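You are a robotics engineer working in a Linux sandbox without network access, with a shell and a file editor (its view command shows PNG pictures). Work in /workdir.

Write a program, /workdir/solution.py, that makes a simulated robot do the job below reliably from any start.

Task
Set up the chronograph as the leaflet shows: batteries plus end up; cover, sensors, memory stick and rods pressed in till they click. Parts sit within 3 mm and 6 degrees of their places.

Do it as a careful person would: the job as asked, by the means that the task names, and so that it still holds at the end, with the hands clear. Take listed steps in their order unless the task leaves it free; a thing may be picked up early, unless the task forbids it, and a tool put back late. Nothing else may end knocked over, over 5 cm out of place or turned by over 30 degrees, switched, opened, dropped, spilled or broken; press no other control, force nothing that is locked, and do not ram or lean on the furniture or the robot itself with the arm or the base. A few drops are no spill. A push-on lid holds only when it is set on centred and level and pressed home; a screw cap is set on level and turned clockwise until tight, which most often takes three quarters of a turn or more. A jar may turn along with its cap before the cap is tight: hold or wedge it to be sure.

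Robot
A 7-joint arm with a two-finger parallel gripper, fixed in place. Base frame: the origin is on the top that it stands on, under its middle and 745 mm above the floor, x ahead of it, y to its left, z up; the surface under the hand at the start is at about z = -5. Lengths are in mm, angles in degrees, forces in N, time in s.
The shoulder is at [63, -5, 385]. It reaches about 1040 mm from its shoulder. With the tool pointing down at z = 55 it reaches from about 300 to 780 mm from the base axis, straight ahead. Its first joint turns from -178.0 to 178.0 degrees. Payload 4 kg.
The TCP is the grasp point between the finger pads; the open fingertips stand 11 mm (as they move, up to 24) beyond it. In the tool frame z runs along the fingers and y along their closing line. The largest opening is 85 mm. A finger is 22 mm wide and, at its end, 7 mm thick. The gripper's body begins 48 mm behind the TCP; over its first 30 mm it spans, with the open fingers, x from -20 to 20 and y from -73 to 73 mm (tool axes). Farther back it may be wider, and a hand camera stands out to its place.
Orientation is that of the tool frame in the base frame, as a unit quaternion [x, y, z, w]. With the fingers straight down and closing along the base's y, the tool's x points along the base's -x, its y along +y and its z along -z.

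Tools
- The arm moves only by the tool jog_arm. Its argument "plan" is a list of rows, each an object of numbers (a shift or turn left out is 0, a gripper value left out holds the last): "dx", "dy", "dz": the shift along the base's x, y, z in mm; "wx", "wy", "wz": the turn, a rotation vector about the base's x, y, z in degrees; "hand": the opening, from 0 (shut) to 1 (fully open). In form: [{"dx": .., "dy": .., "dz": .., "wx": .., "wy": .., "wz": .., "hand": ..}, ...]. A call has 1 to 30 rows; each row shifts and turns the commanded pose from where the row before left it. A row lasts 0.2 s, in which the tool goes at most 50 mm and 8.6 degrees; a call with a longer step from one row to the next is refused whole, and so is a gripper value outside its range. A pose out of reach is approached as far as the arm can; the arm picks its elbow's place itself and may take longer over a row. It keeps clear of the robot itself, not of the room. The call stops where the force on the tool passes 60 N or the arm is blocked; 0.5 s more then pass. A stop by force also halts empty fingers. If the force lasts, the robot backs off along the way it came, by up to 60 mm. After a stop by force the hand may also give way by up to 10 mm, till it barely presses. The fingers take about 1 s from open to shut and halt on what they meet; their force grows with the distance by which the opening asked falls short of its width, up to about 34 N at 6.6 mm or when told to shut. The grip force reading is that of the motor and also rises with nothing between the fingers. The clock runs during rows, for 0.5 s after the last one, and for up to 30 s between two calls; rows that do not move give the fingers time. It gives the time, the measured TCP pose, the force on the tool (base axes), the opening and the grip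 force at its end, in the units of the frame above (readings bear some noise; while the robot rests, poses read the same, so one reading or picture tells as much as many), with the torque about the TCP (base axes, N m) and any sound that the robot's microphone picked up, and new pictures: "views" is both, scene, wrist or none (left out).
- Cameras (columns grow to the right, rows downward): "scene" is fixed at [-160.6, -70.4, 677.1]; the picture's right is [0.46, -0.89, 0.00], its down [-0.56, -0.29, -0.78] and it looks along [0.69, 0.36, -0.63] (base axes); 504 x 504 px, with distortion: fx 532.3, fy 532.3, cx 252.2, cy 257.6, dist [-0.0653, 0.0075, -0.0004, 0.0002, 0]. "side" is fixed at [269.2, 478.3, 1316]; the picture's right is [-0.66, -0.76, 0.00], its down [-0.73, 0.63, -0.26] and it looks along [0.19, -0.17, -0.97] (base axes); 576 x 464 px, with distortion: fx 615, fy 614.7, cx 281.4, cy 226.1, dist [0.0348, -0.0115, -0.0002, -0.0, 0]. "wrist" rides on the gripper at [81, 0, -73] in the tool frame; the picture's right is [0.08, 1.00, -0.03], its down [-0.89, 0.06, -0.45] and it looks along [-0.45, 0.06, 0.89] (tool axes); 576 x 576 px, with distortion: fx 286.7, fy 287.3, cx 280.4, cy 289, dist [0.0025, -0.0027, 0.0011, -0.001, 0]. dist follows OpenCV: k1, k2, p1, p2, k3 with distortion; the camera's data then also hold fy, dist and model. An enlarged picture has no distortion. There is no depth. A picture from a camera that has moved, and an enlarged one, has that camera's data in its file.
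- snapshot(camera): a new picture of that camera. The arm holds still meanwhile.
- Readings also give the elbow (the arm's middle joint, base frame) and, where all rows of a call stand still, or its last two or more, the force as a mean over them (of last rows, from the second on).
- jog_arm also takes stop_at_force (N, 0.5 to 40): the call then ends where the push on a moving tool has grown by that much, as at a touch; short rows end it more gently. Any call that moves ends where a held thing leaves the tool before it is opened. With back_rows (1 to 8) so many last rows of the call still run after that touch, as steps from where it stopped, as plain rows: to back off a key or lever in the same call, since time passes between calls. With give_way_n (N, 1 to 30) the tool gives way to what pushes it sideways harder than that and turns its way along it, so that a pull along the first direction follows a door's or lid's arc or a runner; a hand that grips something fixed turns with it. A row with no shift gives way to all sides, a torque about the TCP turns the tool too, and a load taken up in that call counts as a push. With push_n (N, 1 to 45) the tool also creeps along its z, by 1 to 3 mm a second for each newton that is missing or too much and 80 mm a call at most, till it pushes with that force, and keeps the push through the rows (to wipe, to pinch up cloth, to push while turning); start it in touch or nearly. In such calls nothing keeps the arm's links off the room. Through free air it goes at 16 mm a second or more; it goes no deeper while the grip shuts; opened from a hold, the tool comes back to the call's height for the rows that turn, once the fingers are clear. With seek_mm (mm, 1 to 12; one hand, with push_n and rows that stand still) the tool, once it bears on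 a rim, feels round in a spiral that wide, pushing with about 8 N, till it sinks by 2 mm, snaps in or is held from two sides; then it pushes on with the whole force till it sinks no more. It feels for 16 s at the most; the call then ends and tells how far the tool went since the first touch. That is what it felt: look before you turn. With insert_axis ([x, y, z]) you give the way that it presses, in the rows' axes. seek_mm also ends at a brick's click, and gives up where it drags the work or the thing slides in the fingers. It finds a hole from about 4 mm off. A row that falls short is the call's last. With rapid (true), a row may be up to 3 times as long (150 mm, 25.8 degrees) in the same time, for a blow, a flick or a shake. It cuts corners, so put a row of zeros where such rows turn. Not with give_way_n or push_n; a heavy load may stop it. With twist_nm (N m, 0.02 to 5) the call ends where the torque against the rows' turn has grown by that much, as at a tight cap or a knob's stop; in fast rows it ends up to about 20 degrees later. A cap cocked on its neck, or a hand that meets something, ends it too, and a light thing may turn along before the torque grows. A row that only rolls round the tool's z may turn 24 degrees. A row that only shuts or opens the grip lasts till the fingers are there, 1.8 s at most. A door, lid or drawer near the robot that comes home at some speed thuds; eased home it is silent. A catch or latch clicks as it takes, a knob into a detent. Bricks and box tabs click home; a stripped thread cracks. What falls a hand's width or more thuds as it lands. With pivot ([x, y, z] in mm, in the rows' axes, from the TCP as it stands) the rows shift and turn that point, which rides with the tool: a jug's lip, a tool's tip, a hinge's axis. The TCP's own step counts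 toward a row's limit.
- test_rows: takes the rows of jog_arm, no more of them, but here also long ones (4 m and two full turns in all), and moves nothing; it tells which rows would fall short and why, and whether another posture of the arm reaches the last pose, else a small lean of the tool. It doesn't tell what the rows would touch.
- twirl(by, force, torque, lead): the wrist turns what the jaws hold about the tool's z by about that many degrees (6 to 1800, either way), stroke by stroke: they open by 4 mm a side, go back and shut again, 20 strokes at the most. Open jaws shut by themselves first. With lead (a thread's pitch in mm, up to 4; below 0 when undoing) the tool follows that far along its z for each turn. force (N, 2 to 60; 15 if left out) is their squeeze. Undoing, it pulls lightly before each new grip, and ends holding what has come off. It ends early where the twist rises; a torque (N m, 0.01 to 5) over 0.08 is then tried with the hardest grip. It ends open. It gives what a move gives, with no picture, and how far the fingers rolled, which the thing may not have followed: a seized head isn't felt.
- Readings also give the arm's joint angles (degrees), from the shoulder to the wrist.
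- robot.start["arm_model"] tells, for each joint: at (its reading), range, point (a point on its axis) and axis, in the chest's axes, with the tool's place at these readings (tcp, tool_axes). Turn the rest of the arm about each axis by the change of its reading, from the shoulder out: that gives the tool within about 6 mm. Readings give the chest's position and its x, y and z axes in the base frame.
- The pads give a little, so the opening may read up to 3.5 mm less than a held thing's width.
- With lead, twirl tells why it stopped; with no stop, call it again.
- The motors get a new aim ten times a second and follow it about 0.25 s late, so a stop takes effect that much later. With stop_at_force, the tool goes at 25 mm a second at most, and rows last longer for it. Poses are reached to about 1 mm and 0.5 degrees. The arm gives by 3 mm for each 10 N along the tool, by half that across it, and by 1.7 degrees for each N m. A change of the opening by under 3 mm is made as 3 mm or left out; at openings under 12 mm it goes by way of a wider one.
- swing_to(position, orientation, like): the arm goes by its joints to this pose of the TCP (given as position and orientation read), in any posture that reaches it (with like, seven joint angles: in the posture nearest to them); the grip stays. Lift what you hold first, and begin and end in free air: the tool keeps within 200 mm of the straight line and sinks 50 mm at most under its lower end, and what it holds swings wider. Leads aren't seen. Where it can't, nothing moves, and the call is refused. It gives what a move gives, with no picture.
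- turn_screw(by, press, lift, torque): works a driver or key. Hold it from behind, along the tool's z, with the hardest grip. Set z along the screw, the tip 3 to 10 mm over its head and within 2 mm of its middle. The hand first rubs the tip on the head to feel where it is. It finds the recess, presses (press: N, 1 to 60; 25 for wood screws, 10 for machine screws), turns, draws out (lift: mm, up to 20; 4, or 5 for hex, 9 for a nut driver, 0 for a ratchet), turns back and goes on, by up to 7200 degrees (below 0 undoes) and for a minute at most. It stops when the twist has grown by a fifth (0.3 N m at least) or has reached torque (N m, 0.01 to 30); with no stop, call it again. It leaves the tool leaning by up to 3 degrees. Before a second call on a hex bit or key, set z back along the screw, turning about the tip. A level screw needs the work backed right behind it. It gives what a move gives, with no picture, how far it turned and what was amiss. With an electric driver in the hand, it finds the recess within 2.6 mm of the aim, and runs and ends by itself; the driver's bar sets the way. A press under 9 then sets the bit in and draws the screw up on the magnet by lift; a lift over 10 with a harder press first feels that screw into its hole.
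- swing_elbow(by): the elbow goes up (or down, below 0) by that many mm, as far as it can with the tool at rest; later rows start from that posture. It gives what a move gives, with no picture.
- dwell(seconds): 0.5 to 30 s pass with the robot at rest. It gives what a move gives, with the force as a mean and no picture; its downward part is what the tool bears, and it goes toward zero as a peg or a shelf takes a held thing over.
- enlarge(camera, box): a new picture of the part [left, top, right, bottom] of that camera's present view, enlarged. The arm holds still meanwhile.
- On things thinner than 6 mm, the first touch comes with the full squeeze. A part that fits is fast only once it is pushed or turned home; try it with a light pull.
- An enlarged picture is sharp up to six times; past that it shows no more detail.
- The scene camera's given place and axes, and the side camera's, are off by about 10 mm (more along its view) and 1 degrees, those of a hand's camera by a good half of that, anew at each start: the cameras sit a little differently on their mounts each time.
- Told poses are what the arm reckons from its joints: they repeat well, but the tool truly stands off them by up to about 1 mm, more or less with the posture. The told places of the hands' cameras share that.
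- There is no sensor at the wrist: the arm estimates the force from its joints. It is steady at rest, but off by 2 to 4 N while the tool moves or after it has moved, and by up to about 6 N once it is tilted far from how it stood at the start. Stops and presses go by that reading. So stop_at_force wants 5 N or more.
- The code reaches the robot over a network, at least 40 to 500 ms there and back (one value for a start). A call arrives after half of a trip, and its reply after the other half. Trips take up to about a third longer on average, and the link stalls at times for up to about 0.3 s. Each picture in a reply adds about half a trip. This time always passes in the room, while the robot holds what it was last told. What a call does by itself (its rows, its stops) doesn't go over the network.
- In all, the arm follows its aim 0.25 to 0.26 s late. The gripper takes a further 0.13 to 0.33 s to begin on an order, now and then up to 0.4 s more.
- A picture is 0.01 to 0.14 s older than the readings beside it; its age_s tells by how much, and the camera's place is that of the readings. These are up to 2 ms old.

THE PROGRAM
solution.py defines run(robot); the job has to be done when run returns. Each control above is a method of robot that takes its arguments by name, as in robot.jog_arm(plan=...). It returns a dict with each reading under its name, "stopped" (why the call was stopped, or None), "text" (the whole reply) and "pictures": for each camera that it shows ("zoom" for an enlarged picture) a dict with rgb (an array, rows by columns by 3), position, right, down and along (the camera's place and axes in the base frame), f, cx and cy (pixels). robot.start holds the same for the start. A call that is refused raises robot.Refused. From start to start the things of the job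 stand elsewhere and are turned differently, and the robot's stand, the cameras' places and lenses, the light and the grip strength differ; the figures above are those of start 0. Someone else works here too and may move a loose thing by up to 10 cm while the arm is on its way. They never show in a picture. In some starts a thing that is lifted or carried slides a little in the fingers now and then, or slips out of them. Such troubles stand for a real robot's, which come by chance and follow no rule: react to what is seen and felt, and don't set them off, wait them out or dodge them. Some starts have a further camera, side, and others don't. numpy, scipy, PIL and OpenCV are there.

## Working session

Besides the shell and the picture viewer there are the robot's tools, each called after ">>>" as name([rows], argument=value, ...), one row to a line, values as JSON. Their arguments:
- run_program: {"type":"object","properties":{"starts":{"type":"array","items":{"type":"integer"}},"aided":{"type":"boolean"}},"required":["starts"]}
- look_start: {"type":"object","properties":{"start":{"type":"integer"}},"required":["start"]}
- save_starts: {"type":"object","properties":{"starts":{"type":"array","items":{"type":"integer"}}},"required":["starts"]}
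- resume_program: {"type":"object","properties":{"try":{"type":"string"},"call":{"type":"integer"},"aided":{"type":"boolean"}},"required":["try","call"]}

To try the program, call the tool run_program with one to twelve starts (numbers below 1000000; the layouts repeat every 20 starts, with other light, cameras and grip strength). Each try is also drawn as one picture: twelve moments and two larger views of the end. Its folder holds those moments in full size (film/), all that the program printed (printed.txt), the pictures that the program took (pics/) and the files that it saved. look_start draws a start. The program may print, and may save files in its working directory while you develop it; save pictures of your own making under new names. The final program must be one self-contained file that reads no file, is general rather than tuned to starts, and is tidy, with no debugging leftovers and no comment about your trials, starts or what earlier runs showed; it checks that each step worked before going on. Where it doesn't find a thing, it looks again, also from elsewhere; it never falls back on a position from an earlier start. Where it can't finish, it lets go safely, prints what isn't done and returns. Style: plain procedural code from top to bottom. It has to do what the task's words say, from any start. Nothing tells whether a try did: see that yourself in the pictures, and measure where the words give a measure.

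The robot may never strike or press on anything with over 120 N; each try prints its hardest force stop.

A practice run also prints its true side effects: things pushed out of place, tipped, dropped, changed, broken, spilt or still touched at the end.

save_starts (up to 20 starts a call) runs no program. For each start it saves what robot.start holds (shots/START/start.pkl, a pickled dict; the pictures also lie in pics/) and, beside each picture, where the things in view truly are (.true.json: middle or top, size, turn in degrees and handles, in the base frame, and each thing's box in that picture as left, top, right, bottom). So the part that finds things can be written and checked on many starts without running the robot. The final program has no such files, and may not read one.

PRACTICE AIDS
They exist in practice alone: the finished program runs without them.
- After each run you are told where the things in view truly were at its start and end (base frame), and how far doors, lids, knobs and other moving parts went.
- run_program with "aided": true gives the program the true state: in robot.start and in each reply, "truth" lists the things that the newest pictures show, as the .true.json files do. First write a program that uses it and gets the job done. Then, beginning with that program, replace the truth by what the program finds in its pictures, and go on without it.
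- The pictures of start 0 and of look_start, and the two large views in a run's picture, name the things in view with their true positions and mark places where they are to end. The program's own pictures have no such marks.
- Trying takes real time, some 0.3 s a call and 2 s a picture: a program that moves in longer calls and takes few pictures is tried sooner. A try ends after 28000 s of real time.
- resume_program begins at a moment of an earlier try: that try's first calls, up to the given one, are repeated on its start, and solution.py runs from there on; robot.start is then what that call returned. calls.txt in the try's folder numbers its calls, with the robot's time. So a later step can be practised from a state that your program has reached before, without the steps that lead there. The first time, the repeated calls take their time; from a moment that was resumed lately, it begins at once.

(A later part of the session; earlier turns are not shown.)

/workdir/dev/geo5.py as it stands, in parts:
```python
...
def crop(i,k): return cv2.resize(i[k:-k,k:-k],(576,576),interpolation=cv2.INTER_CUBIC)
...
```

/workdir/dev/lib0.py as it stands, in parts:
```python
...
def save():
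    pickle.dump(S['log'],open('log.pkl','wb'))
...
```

View /workdir/runs/037_start124/film.png

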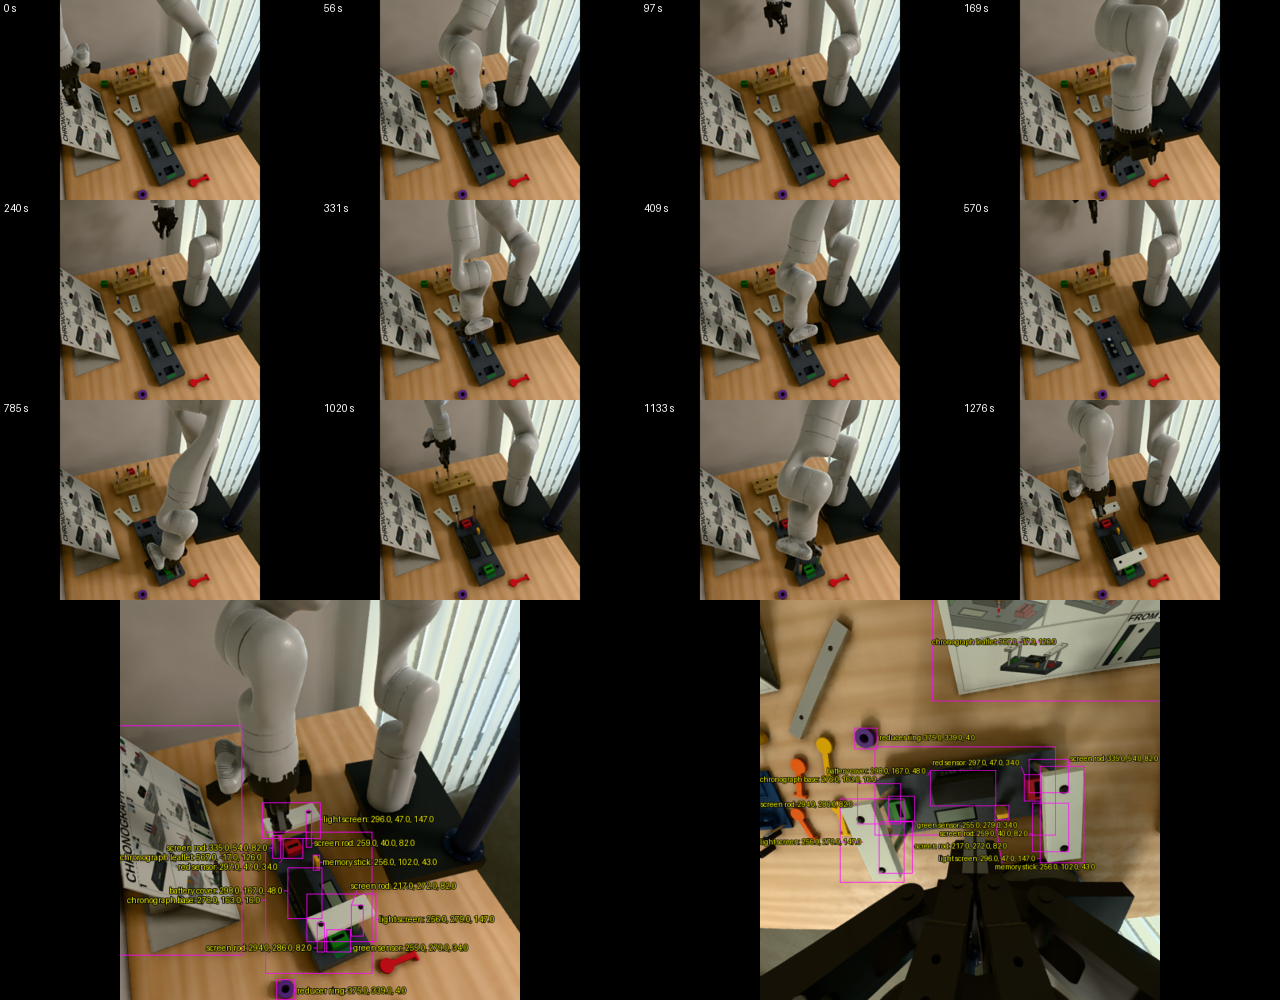

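```bash
cd /workdir && python3 - <<'E'
import re
s=open('dev/measure.py').read()
new='''D={122:"327 182 18 -31|313 214 34,338 200 34,361 185 34|235 237 138 149,419 126 138 -31|234 237 34 150|419 127 34 -31|337 200 47 -31|357 132 43 149|401 97 78,437 158 78,252 268 78,216 207 78",
124:"276 163 16 -80|299 167 33,293 198 33,304 136 33|296 47 147 -80,256 279 147 100|255 279 34 -80|297 47 34 101|298 167 48 100|256 102 43 -79|259 40 82,335 54 82,217 272 82,294 286 82",
131:"302 131 16 -76|317 167 34,333 105 34,324 137 34|330 12 153 -77,273 250 153 104|273 250 35 104|331 12 35 -76|325 136 49 104|285 66 44 104|292 2 85,234 240 85,370 21 85,312 259 85",
132:"256 266 14 -8|260 288 31,229 293 31|374 249 147 172,138 283 147 -8|138 283 32 -8|374 249 32 -8|260 289 46 172|309 227 42 172|380 288 81,369 210 81,144 322 81,133 244 81",
135:"285 137 16 -85|308 139 34,311 107 34,305 171 34|274 258 152 -84,297 16 152 95|274 258 35 -84|296 16 35 -85|308 139 49 -85|259 76 44 -84|256 12 85,336 20 85,234 254 85,314 262 85",
120:"272 293 14 176|270 272 31,299 270 31,241 274 31|383 284 139 -4,161 301 139 -4|383 284 31 176|161 301 31 -4|270 271 45 -5|221 326 40 -5|385 321 77,380 247 77,163 338 77,158 264 77",
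123:"381 109 16 -33|416 111 32,369 143 32,393 127 32|290 169 138 148,473 50 138 -33|289 168 33 147|473 50 33 147|392 127 46 -33|410 57 42 148|492 81 78,453 20 78,309 199 78,270 138 78",
125:"137 294 20 11|164 324 37,101 311 37,132 316 37|258 318 157 11,15 269 157 11|16 270 38 11|258 318 38 -169|133 317 53 11|201 274 48 -168|250 358 89,266 278 89,8 310 89,24 230 89",
126:"142 277 21 172|107 259 39,170 250 39,139 254 39|263 261 158 -8,20 294 158 172|264 261 40 172|20 293 40 -7|139 254 54 -8|88 317 49 173|269 301 90,25 334 90,258 221 90,15 253 90",
128:"331 237 19 -3|333 260 36,302 261 36,363 258 36|449 231 150 -3,214 244 150 -3|213 244 37 177|448 231 37 177|332 260 50 -3|385 203 46 177|450 269 85,446 192 85,216 283 85,211 205 85",
129:"369 -20 15 -27|379 -1 31,405 -14 31,353 12 31|467 -71 138 -27,272 31 138 -27|272 31 32 153|467 -70 32 152|379 -1 45 -27|403 -69 40 153|484 -38 77,450 -102 77,289 63 77,255 -1 77",
138:"223 256 20 137|208 240 37,230 220 37,186 261 37|139 336 149 -43,307 176 149 -43|307 176 37 -43|139 335 37 137|208 240 51 137|204 315 46 -43|113 307 85,165 363 85,333 204 85,281 149 85"}
'''
s=re.sub(r'(?s)D=\{.*?\}\n',new,s,1)
open('dev/measure37.py','w').write(s)
E
python3 dev/measure37.py; cat dev/seq.py; for d in runs/037_*; do echo $d $(cat $d/printed.txt | head -3) thuds: $(grep -ci thud $d/calls.txt) clicks: $(grep -ci click $d/calls.txt) left: $(grep -ci "left the\|leaves" $d/calls.txt); done; head -5 runs/037_start120/calls.txt | cut -c1-300; python3 dev/seq.py 037 1 | cut -c1-1200
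```

```text
122 worst mm 1.4 worst deg 1.0 13 parts
124 worst mm 1.3 worst deg 1.0 13 parts
131 worst mm 1.7 worst deg 1.0 13 parts
132 worst mm 1.2 worst deg 0.0 12 parts
135 worst mm 1.4 worst deg 1.0 13 parts
120 worst mm 1.6 worst deg 1.0 13 parts
123 worst mm 1.3 worst deg 1.0 13 parts
125 worst mm 2.2 worst deg 1.0 13 parts
126 worst mm 1.7 worst deg 1.0 13 parts
128 worst mm 1.4 worst deg 0.0 13 parts
129 worst mm 1.6 worst deg 1.0 13 parts
138 worst mm 1.7 worst deg 0.0 13 parts
import glob,sys,re
for d in sorted(glob.glob('runs/'+sys.argv[1]+'*')):
    try: c=[l.split() for l in open(d+'/calls.txt')]
    except Exception: continue
    s=''.join({'enlarge':'P','jog_arm':'.','swing_to':'S'}.get(x[3],'?') for x in c if len(x)>3)
    first=s.find('.',1)
    print(d[5:],len(s),'stock',first,'looks',[(m.start()+1,m.group().count('P')) for m in re.finditer(r'(?:S+P){3,}',s) if m.start()>first])
    if sys.argv[2:]:
        for i in range(0,len(s),50): print(i+1,s[i:i+50])
runs/037_start120 The chronograph is set up. thuds: 0 clicks: 0 left: 0
runs/037_start122 The chronograph is set up. thuds: 0 clicks: 0 left: 0
runs/037_start123 The chronograph is set up. thuds: 0 clicks: 0 left: 0
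runs/037_start124 The chronograph is set up. thuds: 0 clicks: 0 left: 0
runs/037_start125 The chronograph is set up. thuds: 0 clicks: 0 left: 0
runs/037_start126 The chronograph is set up. thuds: 0 clicks: 0 left: 0
runs/037_start128 The chronograph is set up. thuds: 0 clicks: 0 left: 0
runs/037_start129 The chronograph is set up. thuds: 0 clicks: 0 left: 0
runs/037_start131 The chronograph is set up. thuds: 0 clicks: 0 left: 0
runs/037_start132 The chronograph is set up. thuds: 0 clicks: 0 left: 0
runs/037_start135 The chronograph is set up. thuds: 0 clicks: 0 left: 0
runs/037_start138 The chronograph is set up. thuds: 0 clicks: 0 left: 0
1 1.5 s jog_arm
2 3.7 s swing_to
3 4.0 s enlarge
4 4.4 s enlarge
5 4.8 s enlarge
037_start120 491 stock 56 looks [(195, 6)]
1 .SPPPSPPPSPPPSPPPSPPPSPPPSSPSPSPSPSPSPSPSPSPSPSPSP
51 SPSPSP.S.....SSP......PSSPPP.......S.....P.SSSP...
101 ...PSSPPP.......S.....P.SP......PSPPP.......S.....
151 P.SP......PSPPP.......S.............SP......SSPSPS
201 PSPSPSP.SP......PSPPP.......S..............SSP....
251 ..PSSSPPP.......S............SSSP......PSSPPP.....
301 .......S.............SSP......PSSPPP.......S......
351 SP......PSPPP.......S.........SP......PSPPP.......
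401 .SSP......PSPPP.......S......SSP......PSSSPPP.....
451 ..S.....P.SSP......PSSPPP.......S.....PSP
037_start122 473 stock 53 looks [(160, 3)]
1 .SPPPSPPPSPPPSPPPSPPPSPPPSPSPSPSPSPSPSPSPSPSPSPSPS
51 PSP.S.....SP......PSSPPP.......S.....P.SP......PSP
101 PP.......S.....P.SP......PSPPP.......S.....P.SP...
151 ...SS....SSPSPSP.SP......PSPPP..........S.........
201 ..SP......PSSPPP.......SSP......PSPPP.......S.....
251 .....SSSP......PSSSPPP.........SSP......PSSPPP....
301 ...S.........SSP......PSSPPP.......S.........SSSP.
351 .....PSSPPP.......S..........SSP......PSPPP.......
401 S.........SP......PSSPPP.......S.....P.SSP......PS
451 SPPP..........S.....PSP
037_start123 529 stock 53 looks [(156, 6), (209, 3)]
1 .SPPPSPPPSPPPSPPPSPPPSPPPSPSPSPSPSPSPSPSPSPSPSPSPS
51 PSP.SS.....SSP......PSSSPPP.......S.....P.SP......
101 PSPPP.......S.....P.SP......PSSPPP.......S.....P.S
151 P....SPSPSPSPSPSP.SP......PSPPP..........SSSP.....
201 .SSS....SPSPSP..SP......PSSPPP.........S..........
251 ..SSSP......PSSPPP.......S..............SSSP......
301 PSSPPP...........S............SSP......PSSPPP.....
351 ....S...........SP......PSPPP.........S...........
401 SSP......PSPPP.......S...........SP......PSPPP....
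451 .....S............SP......PSSSPPP.......S.....P.SS
501 P......PSSPPP.......S.....PSP
037_start124 532 stock 79 looks [(190, 3), (221, 3)]
1 .SPPPSPPPSPPPSPPPSPPPSPPPSPSPSPSPSPSPSPSPSPSPSPSPS
51 PSSPSPSPSSPPPPPSPPPPPSPPPPPSP.SS.....SSP......PSSS
101 PPP.......S.....P.SP......PSSPPP.......S.....P.SSS
151 P......PSSSSPPP.......S.....P.SSP......SPSPSP.SSP.
201 .....SSSSSSSSSSP....SPSSPSP.SSSP......PSSSSSSSSPPP
251 ........SS...........SSSP......PSSSSPPP.........S.
301 ...........SSSP......PSSPPP.......S..........SSP..
351 ....PSSPPP.........SSP......PSSPPP.......SSP......
401 PSPPP.......SSP......PSSPPP.......S........SSP....
451 ..PSPPP.......S......SSP......PSSPPP.......S.....P
501 .SSP......PSSPPP.......S.....PSP
037_start125 487 stock 59 looks [(67, 4)]
1 .SPPPSPPPSPPPSPPPSPPPSPPPSSPSPSPSPSPSPSPSPSPSPSSPS
51 PSPSPSPSP.S.....SSSPSPSPSP.SP......PSSSPPP.......S
101 .....P.SP......PSPPP.......S.....P.SP......PSSPPP.
151 ......S.....P.SP......PSPPP..........SSP......PSSS
201 PPP.......S........SSP......PSPPP.......S.........
251 SSSP......PSSSPPP...........S..........SSP......PS
301 SPPP.......S...........SSP......PSPPP.......S.....
351 .......SSP......PSPPP.......S............SP......P
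401 SPPP.......S..............SP......PSSSPPP.......S.
451 ....P.SSP......PSSPPP.......S.....PSP
037_start126 463 stock 56 looks []
1 .SPPPSPPPSPPPSPPPSPPPSPPPSSPSPSPSPSPSPSSSPSPSPSPSP
51 SPSPSP.SSS.....SSSSP......PSSSSPPP.......S.....P.S
101 P......PSSPPP.......S.....P.SP......PSPPP.......S.
151 ....P.SP......PSSSPPP........SSSP......PSSSPPP....
201 ...S...........SSP......PSSPPP.......S..........SS
251 P......PSSSPPP..........SSP......PSSPPP.......S...
301 .......SSP......PSPPP.......S..........SP......PSP
351 PP.........S.........SSP......PSPPP.......S.......
401 ...SP......PSPPP.......S.....P.SSP......PSSSPPP...
451 ....S.....PSP
037_start128 486 stock 56 looks []
1 .SPPPSPPPSPPPSPPPSPPPSPPPSSPSPSPSPSPSPSPSPSPSPSPSP
51 SPSPSP.S.....SSP......PSSPPP.......S.....P.SP.....
101 .PSPPP.......S.....P.SP......PSSPPP.......S.....P.
151 SP......PSPPP.........S...........SP......PSSPPP..
201 .....S.........SSSP......PSSPPP.........SSSP......
251 PSSSPPP..........S............SSP......PSSPPP.....
301 ..S............SP......PSSPPP.......S.............
351 SSP......PSPPP.......S...............SSP......PSPP
401 P.......S...............SP......PSSSPPP.......S...
451 ..P.SSSP......PSSPPP.......S.....PSP
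037_start129 515 stock 53 looks [(87, 6)]
1 .SPPPSPPPSPPPSPPPSPPPSPPPSPSPSPSPSPSPSPSPSPSPSPSPS
51 PSP.S.....SSSP......PSSSSPPP........SPSPSPSPSPSP.S
101 P......PSPPP.......S.....P.SP......PSPPP.......S..
151 ...P.SP......PSPPP.......S.....P.SP......PSPPP....
201 ...SP......PSSPPP........SSP......PSSSSSSPPP......
251 .SSP......PSSPPP.........S..........SSP......PSSPP
301 P.......S............SP......PSPPP........SPPP....
351 ....SPPP...........S............SP......PSPPP.....
401 ....S..............SP......PSPPP.......S..........
451 ....SP......PSSSPPP.......S.....P.SSP......PSSPPP.
501 ......S.....PSP
037_start131 481 stock 54 looks [(171, 3)]
1 .SPPPSPPPSPPPSPPPSPPPSPPPSPSPSPSPSPSPSPSPSPSPSPSSP
51 SPSP.S.....SSP......PSSPPP.......S.....P.SSP......
101 PSSSPPP.......S.....P.SSSP......PSSSPPP.......S...
151 ..P.SP......SSSS....SSPSSPSP.SSP......PSSSPPP.....
201 ...S..........SSP......PSSSSPPP........SSSSP......
251 PSSSPPP.......S........SSP......PSSSPPP.......SSP.
301 .....PSSPPP.......S........SP......PSSSPPP.......S
351 .........SSP......PSPPP.......S......SSP......PSPP
401 P.......S.........SSSP......PSSPPP.......S.....P.S
451 SSP......PSSPPP.......S.....PSP
037_start132 500 stock 53 looks [(463, 3)]
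1 .SPPPSPPPSPPPSPPPSPPPSPPPSPSPSPSPSPSPSPSPSPSPSPSPS
51 PSP.S.....SSP......PSSPPP.......S.....P.SP......PS
101 PPP.......S.....P.SP......PSSPPP.......S.....P.SP.
151 .....PSPPP.......S...........SSSP......PSSSSPPP...
201 ......S............SSSP......PSSPPP.......S.......
251 ......SSSP......PSSSPPP.........SSP......PSSPPP...
301 ....S..........SP......PSPPP.........S............
351 SSP......PSPPP.......S...........SP......PSPPP....
401 ...S.............SSP......PSSPPP.......S.....P.SSP
451 ......SS....SPSPSP..SP......PSSPPP.......S.....PSP
037_start135 539 stock 64 looks [(111, 3), (226, 6)]
1 .SPPPSPPPSPPPSPPPSPPPSPPPSPSPSPSPSPSPSPSPSPSPSPSPS
51 PSPSSPSSPSPSSP.SS.....SP......PSSPPP.......S.....P
101 .SSP......SPSPSP.SP......PSSSPPP.......S.....P.SSS
151 P......PSSSSPPP.......S.....P.SP......PSSPPP......
201 ...S............SP......PSSSSPSPSPSPSPSP.SP......P
251 SSSPPPSPSPPP..........S..........SSP......PSSPPP..
301 .....S........SSP......PSSSPPP...........SSP......
351 PSSPPP.......S............SSP......PSSPPP.......S.
401 ...........SP......PSSPPP.......S............SSP..
451 ....PSPPP.......S............SP......PSSPPP.......
501 S.....P.SP......PSSSPPP.......S.....PSP
037_start138 512 stock 61 looks [(241, 6)]
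1 .SPPPSPPPSPPPSPPPSPPPSPPPSSPSPSPSPSPSPSPSPSPSPSPSP
51 SPSSSPSPSSP.SSS.....SSSSP......PSSPPP.......S.....
101 P.SP......PSSPPP.......S.....P.SSSP......PSSSPPP..
151 .....S.....P.SP......PSSPPP.......S............SP.
201 .....PSPPP.........S..........SSSP......SPSPSPSPSS
251 PSP.SP......PSSSPPP.......S..........SSSP......PSS
301 PPP..........S...........SSP......PSPPP.......S...
351 ......SP......PSSSPPP.......S..........SSP......PS
401 PPP.......S..........SP......PSPPP.......S........
451 ..SSP......PSPPP.......S.....P.SSP......PSSPPP....
501 ...S.....PSP<stdin>:16: DeprecationWarning: 'count' is passed as positional argument
```

```bash
cd /workdir && python3 - <<'E'
from PIL import Image, ImageDraw
import glob
ds=sorted(glob.glob('runs/037_*'))
W=Image.new('RGB',(4*440,3*400))
for i,d in enumerate(ds):
    im=Image.open(d+'/film.png').convert('RGB').crop((740,600,1180,1000))
    ImageDraw.Draw(im).text((2,2),d[-3:],fill='white')
    W.paste(im,(i%4*440,i//4*400))
W.save('pics/end037.png')
E
cat dev/pv.py
```

```text
# pictures of a clean run: RUN lo hi [film frames...]
import cv2,glob,os,numpy as np,json,sys
d=glob.glob('/workdir/runs/*'+sys.argv[1])[-1]+'/'
en=[int(c[0]) for c in map(str.split,open(d+'calls.txt')) if len(c)>3 and c[3]=='enlarge']
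F=sorted(glob.glob(d+'pics/*_zoom.png'),key=lambda f:int(os.path.basename(f).split('_')[0])); ims=[]
for k in sys.argv[4:]:
    f=sorted(glob.glob(d+'film/*'))[int(k)]; im=cv2.imread(f); h,w=im.shape[:2]; im=cv2.resize(im[int(.15*h):int(.65*h),w//2-h//4:w//2+h//4],(300,300)); cv2.putText(im,os.path.basename(f),(5,20),0,.6,(0,255,255),2); ims.append(im)
for n,f in [(n,f) for n,f in zip(en,F) if int(sys.argv[2])<=n<=int(sys.argv[3])][:12-len(ims)]:
    im=cv2.resize(cv2.imread(f),(300,300)); cv2.putText(im,str(n),(5,20),0,.6,(0,255,255),2); ims.append(im); print(n,np.round(json.load(open(f[:-3]+'json'))['position']),end='; ')
while len(ims)%4: ims.append(0*ims[0])
cv2.imwrite('/tmp/m.jpg',np.vstack([np.hstack(ims[i:i+4]) for i in range(0,len(ims),4)]))
```

View /workdir/pics/end037.png

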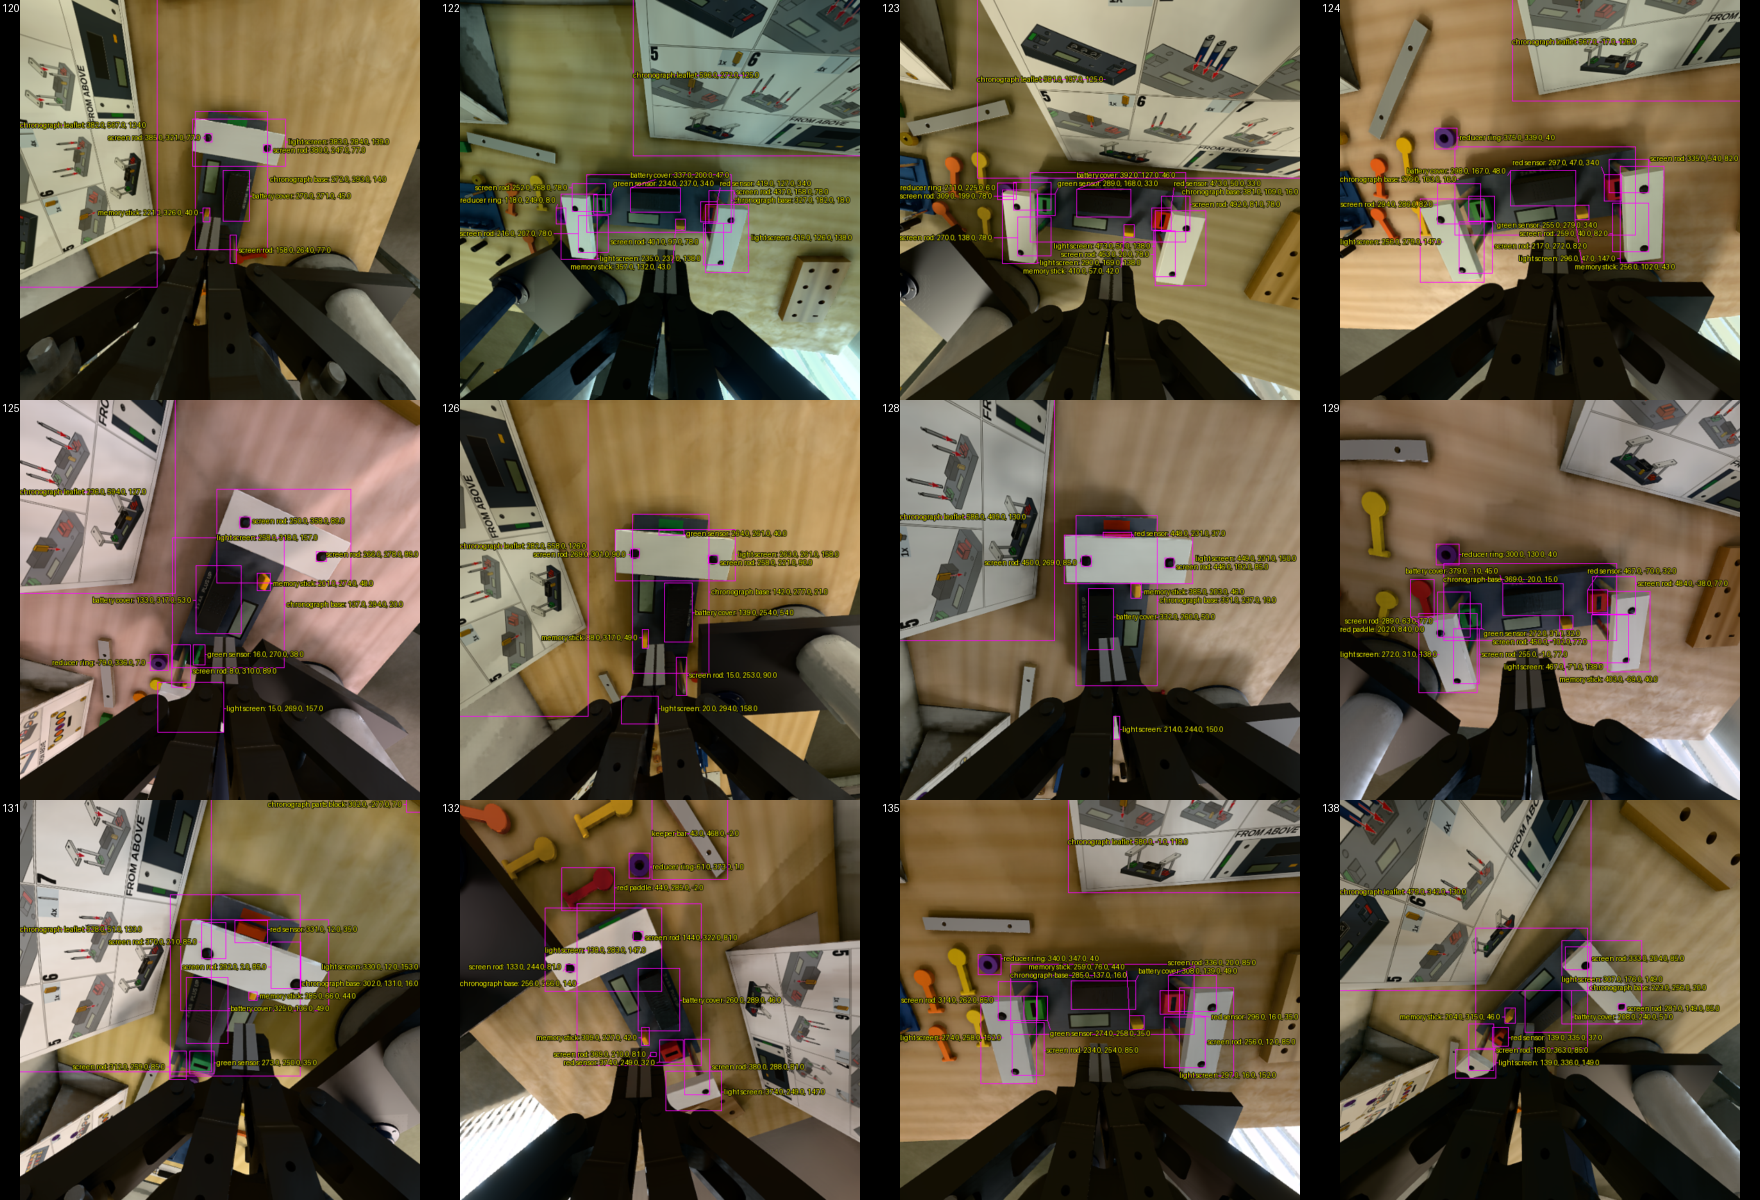

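```bash
cd /workdir && cat > dev/pv2.py <<'E'
import cv2,glob,os,numpy as np,sys
rows=[]
for spec in sys.argv[2:]:
    st,lo,hi=spec.split(':'); d=glob.glob('/workdir/runs/037_start'+st)[-1]+'/'
    en=[int(c[0]) for c in map(str.split,open(d+'calls.txt')) if len(c)>3 and c[3]=='enlarge']
    F=sorted(glob.glob(d+'pics/*_zoom.png'),key=lambda f:int(os.path.basename(f).split('_')[0]))
    S=[(n,f) for n,f in zip(en,F) if int(lo)<=n<=int(hi)]
    if len(S)>8: S=S[:4]+S[-4:]
    ims=[]
    for n,f in S:
        im=cv2.resize(cv2.imread(f),(220,220)); cv2.putText(im,f'{st}:{n}',(5,18),0,.55,(0,255,255),2); ims.append(im)
    while len(ims)<8: ims.append(0*ims[0])
    rows.append(np.hstack(ims))
cv2.imwrite(sys.argv[1],np.vstack(rows))
E
python3 dev/pv2.py /tmp/a.jpg 120:185:218 123:150:180 124:180:200 125:60:90 129:60:110; python3 dev/pv2.py /tmp/b.jpg 129:320:360 132:445:480 135:100:128 135:214:262 138:230:265; grep -n "^def " solution.py | sed -n '75,140p'
```

```text
685:def stretch(scale):
689:def scaled(kind, pose):
693:def seen_edges(picture, thing, view, most=1000):
713:def edge_strength(picture, edges, places, blur):
721:def match_edges(picture, thing, view, span):
742:def fit(pictures, thing, views, slack, spans):
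778:def refine(pictures, thing, pose, slack=(5, 5, 0, 0, 0, 5), spans=(3, 2, 1.2, 0.8)):
787:def slide(picture, thing, pose, span):
822:def patches(picture, colour, radius):
836:def rests(kind, fallen):
844:def level_at(point):
854:def leads(pictures, kind, patch, fallen):
875:def examine(picture, thing, poses, span, slack=(8, 8, 0, 0, 0, 8)):
884:def colour_suits(picture, thing, pose):
903:def sightings(pictures, thing, fallen=False, height_slack=0):
921:def apart(kind, pose, others):
926:def vacant(thing, pose):
936:def candidates(pictures, thing, fallen=False, height_slack=0):
945:def right_way_up(pictures, cover, pose):
960:def lie_of(pictures, part, guess):
985:def survey(again=False):
998:def look_at(point, radius, earlier=()):
1011:def look_round(point, radius):
1021:def pin_down(part, pose):
1037:def search(pictures, thing):
1055:def search_about(point, thing):
1068:def find_unscaled(pictures, thing, scale):
1080:def views_of_base(base):
1091:def calibrate(base, pictures, felt=None):
1125:def settle_heights(base, pictures):
1138:def take_stock():
1174:def alike(kind):
1179:def seat_pose(kind, seat):
1184:def way_in(kind, mark):
1189:def taking_ways(part, tools):
1194:def setting_ways(tools, height):
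1199:def resting_frame(part):
1205:def righting_frames(part):
1213:def grips(part, frame, rough):
1253:def takings(part, frame, rough, margin=0.8, without=()):
1265:def can_take(part, without=()):
1270:def hindrance(part):
1280:def can_stand(kind, frame, grip, width):
1286:def plans(part, seat):
1312:def free_spots(part, frame):
1342:def close_look(part, pose, span, slack=(8, 8, 0, 0, 0, 8)):
1351:def still_there(thing):
1364:def find_again(thing, guess=None):
1375:def check_in_hand(unsure=False):
1407:def check_base(seat):
1420:def creep(pose, way, distances):
1430:def grasp(part, plan, tool):
1445:def fetch(part, seat):
1468:def carry_over(goals, height, extra=0.0):
1479:def lower(tool):
1484:def above(tool):
1489:def ease_off(idle):
1497:def let_go():
1506:def insert(part, goal):
1535:def set_in(part, seat):
1555:def below_hand():
1561:def set_down(pose):
1571:def put_aside(part):
1587:def touch(point, thing):
1604:def press_home(part):
1625:def sits_right(part):
```

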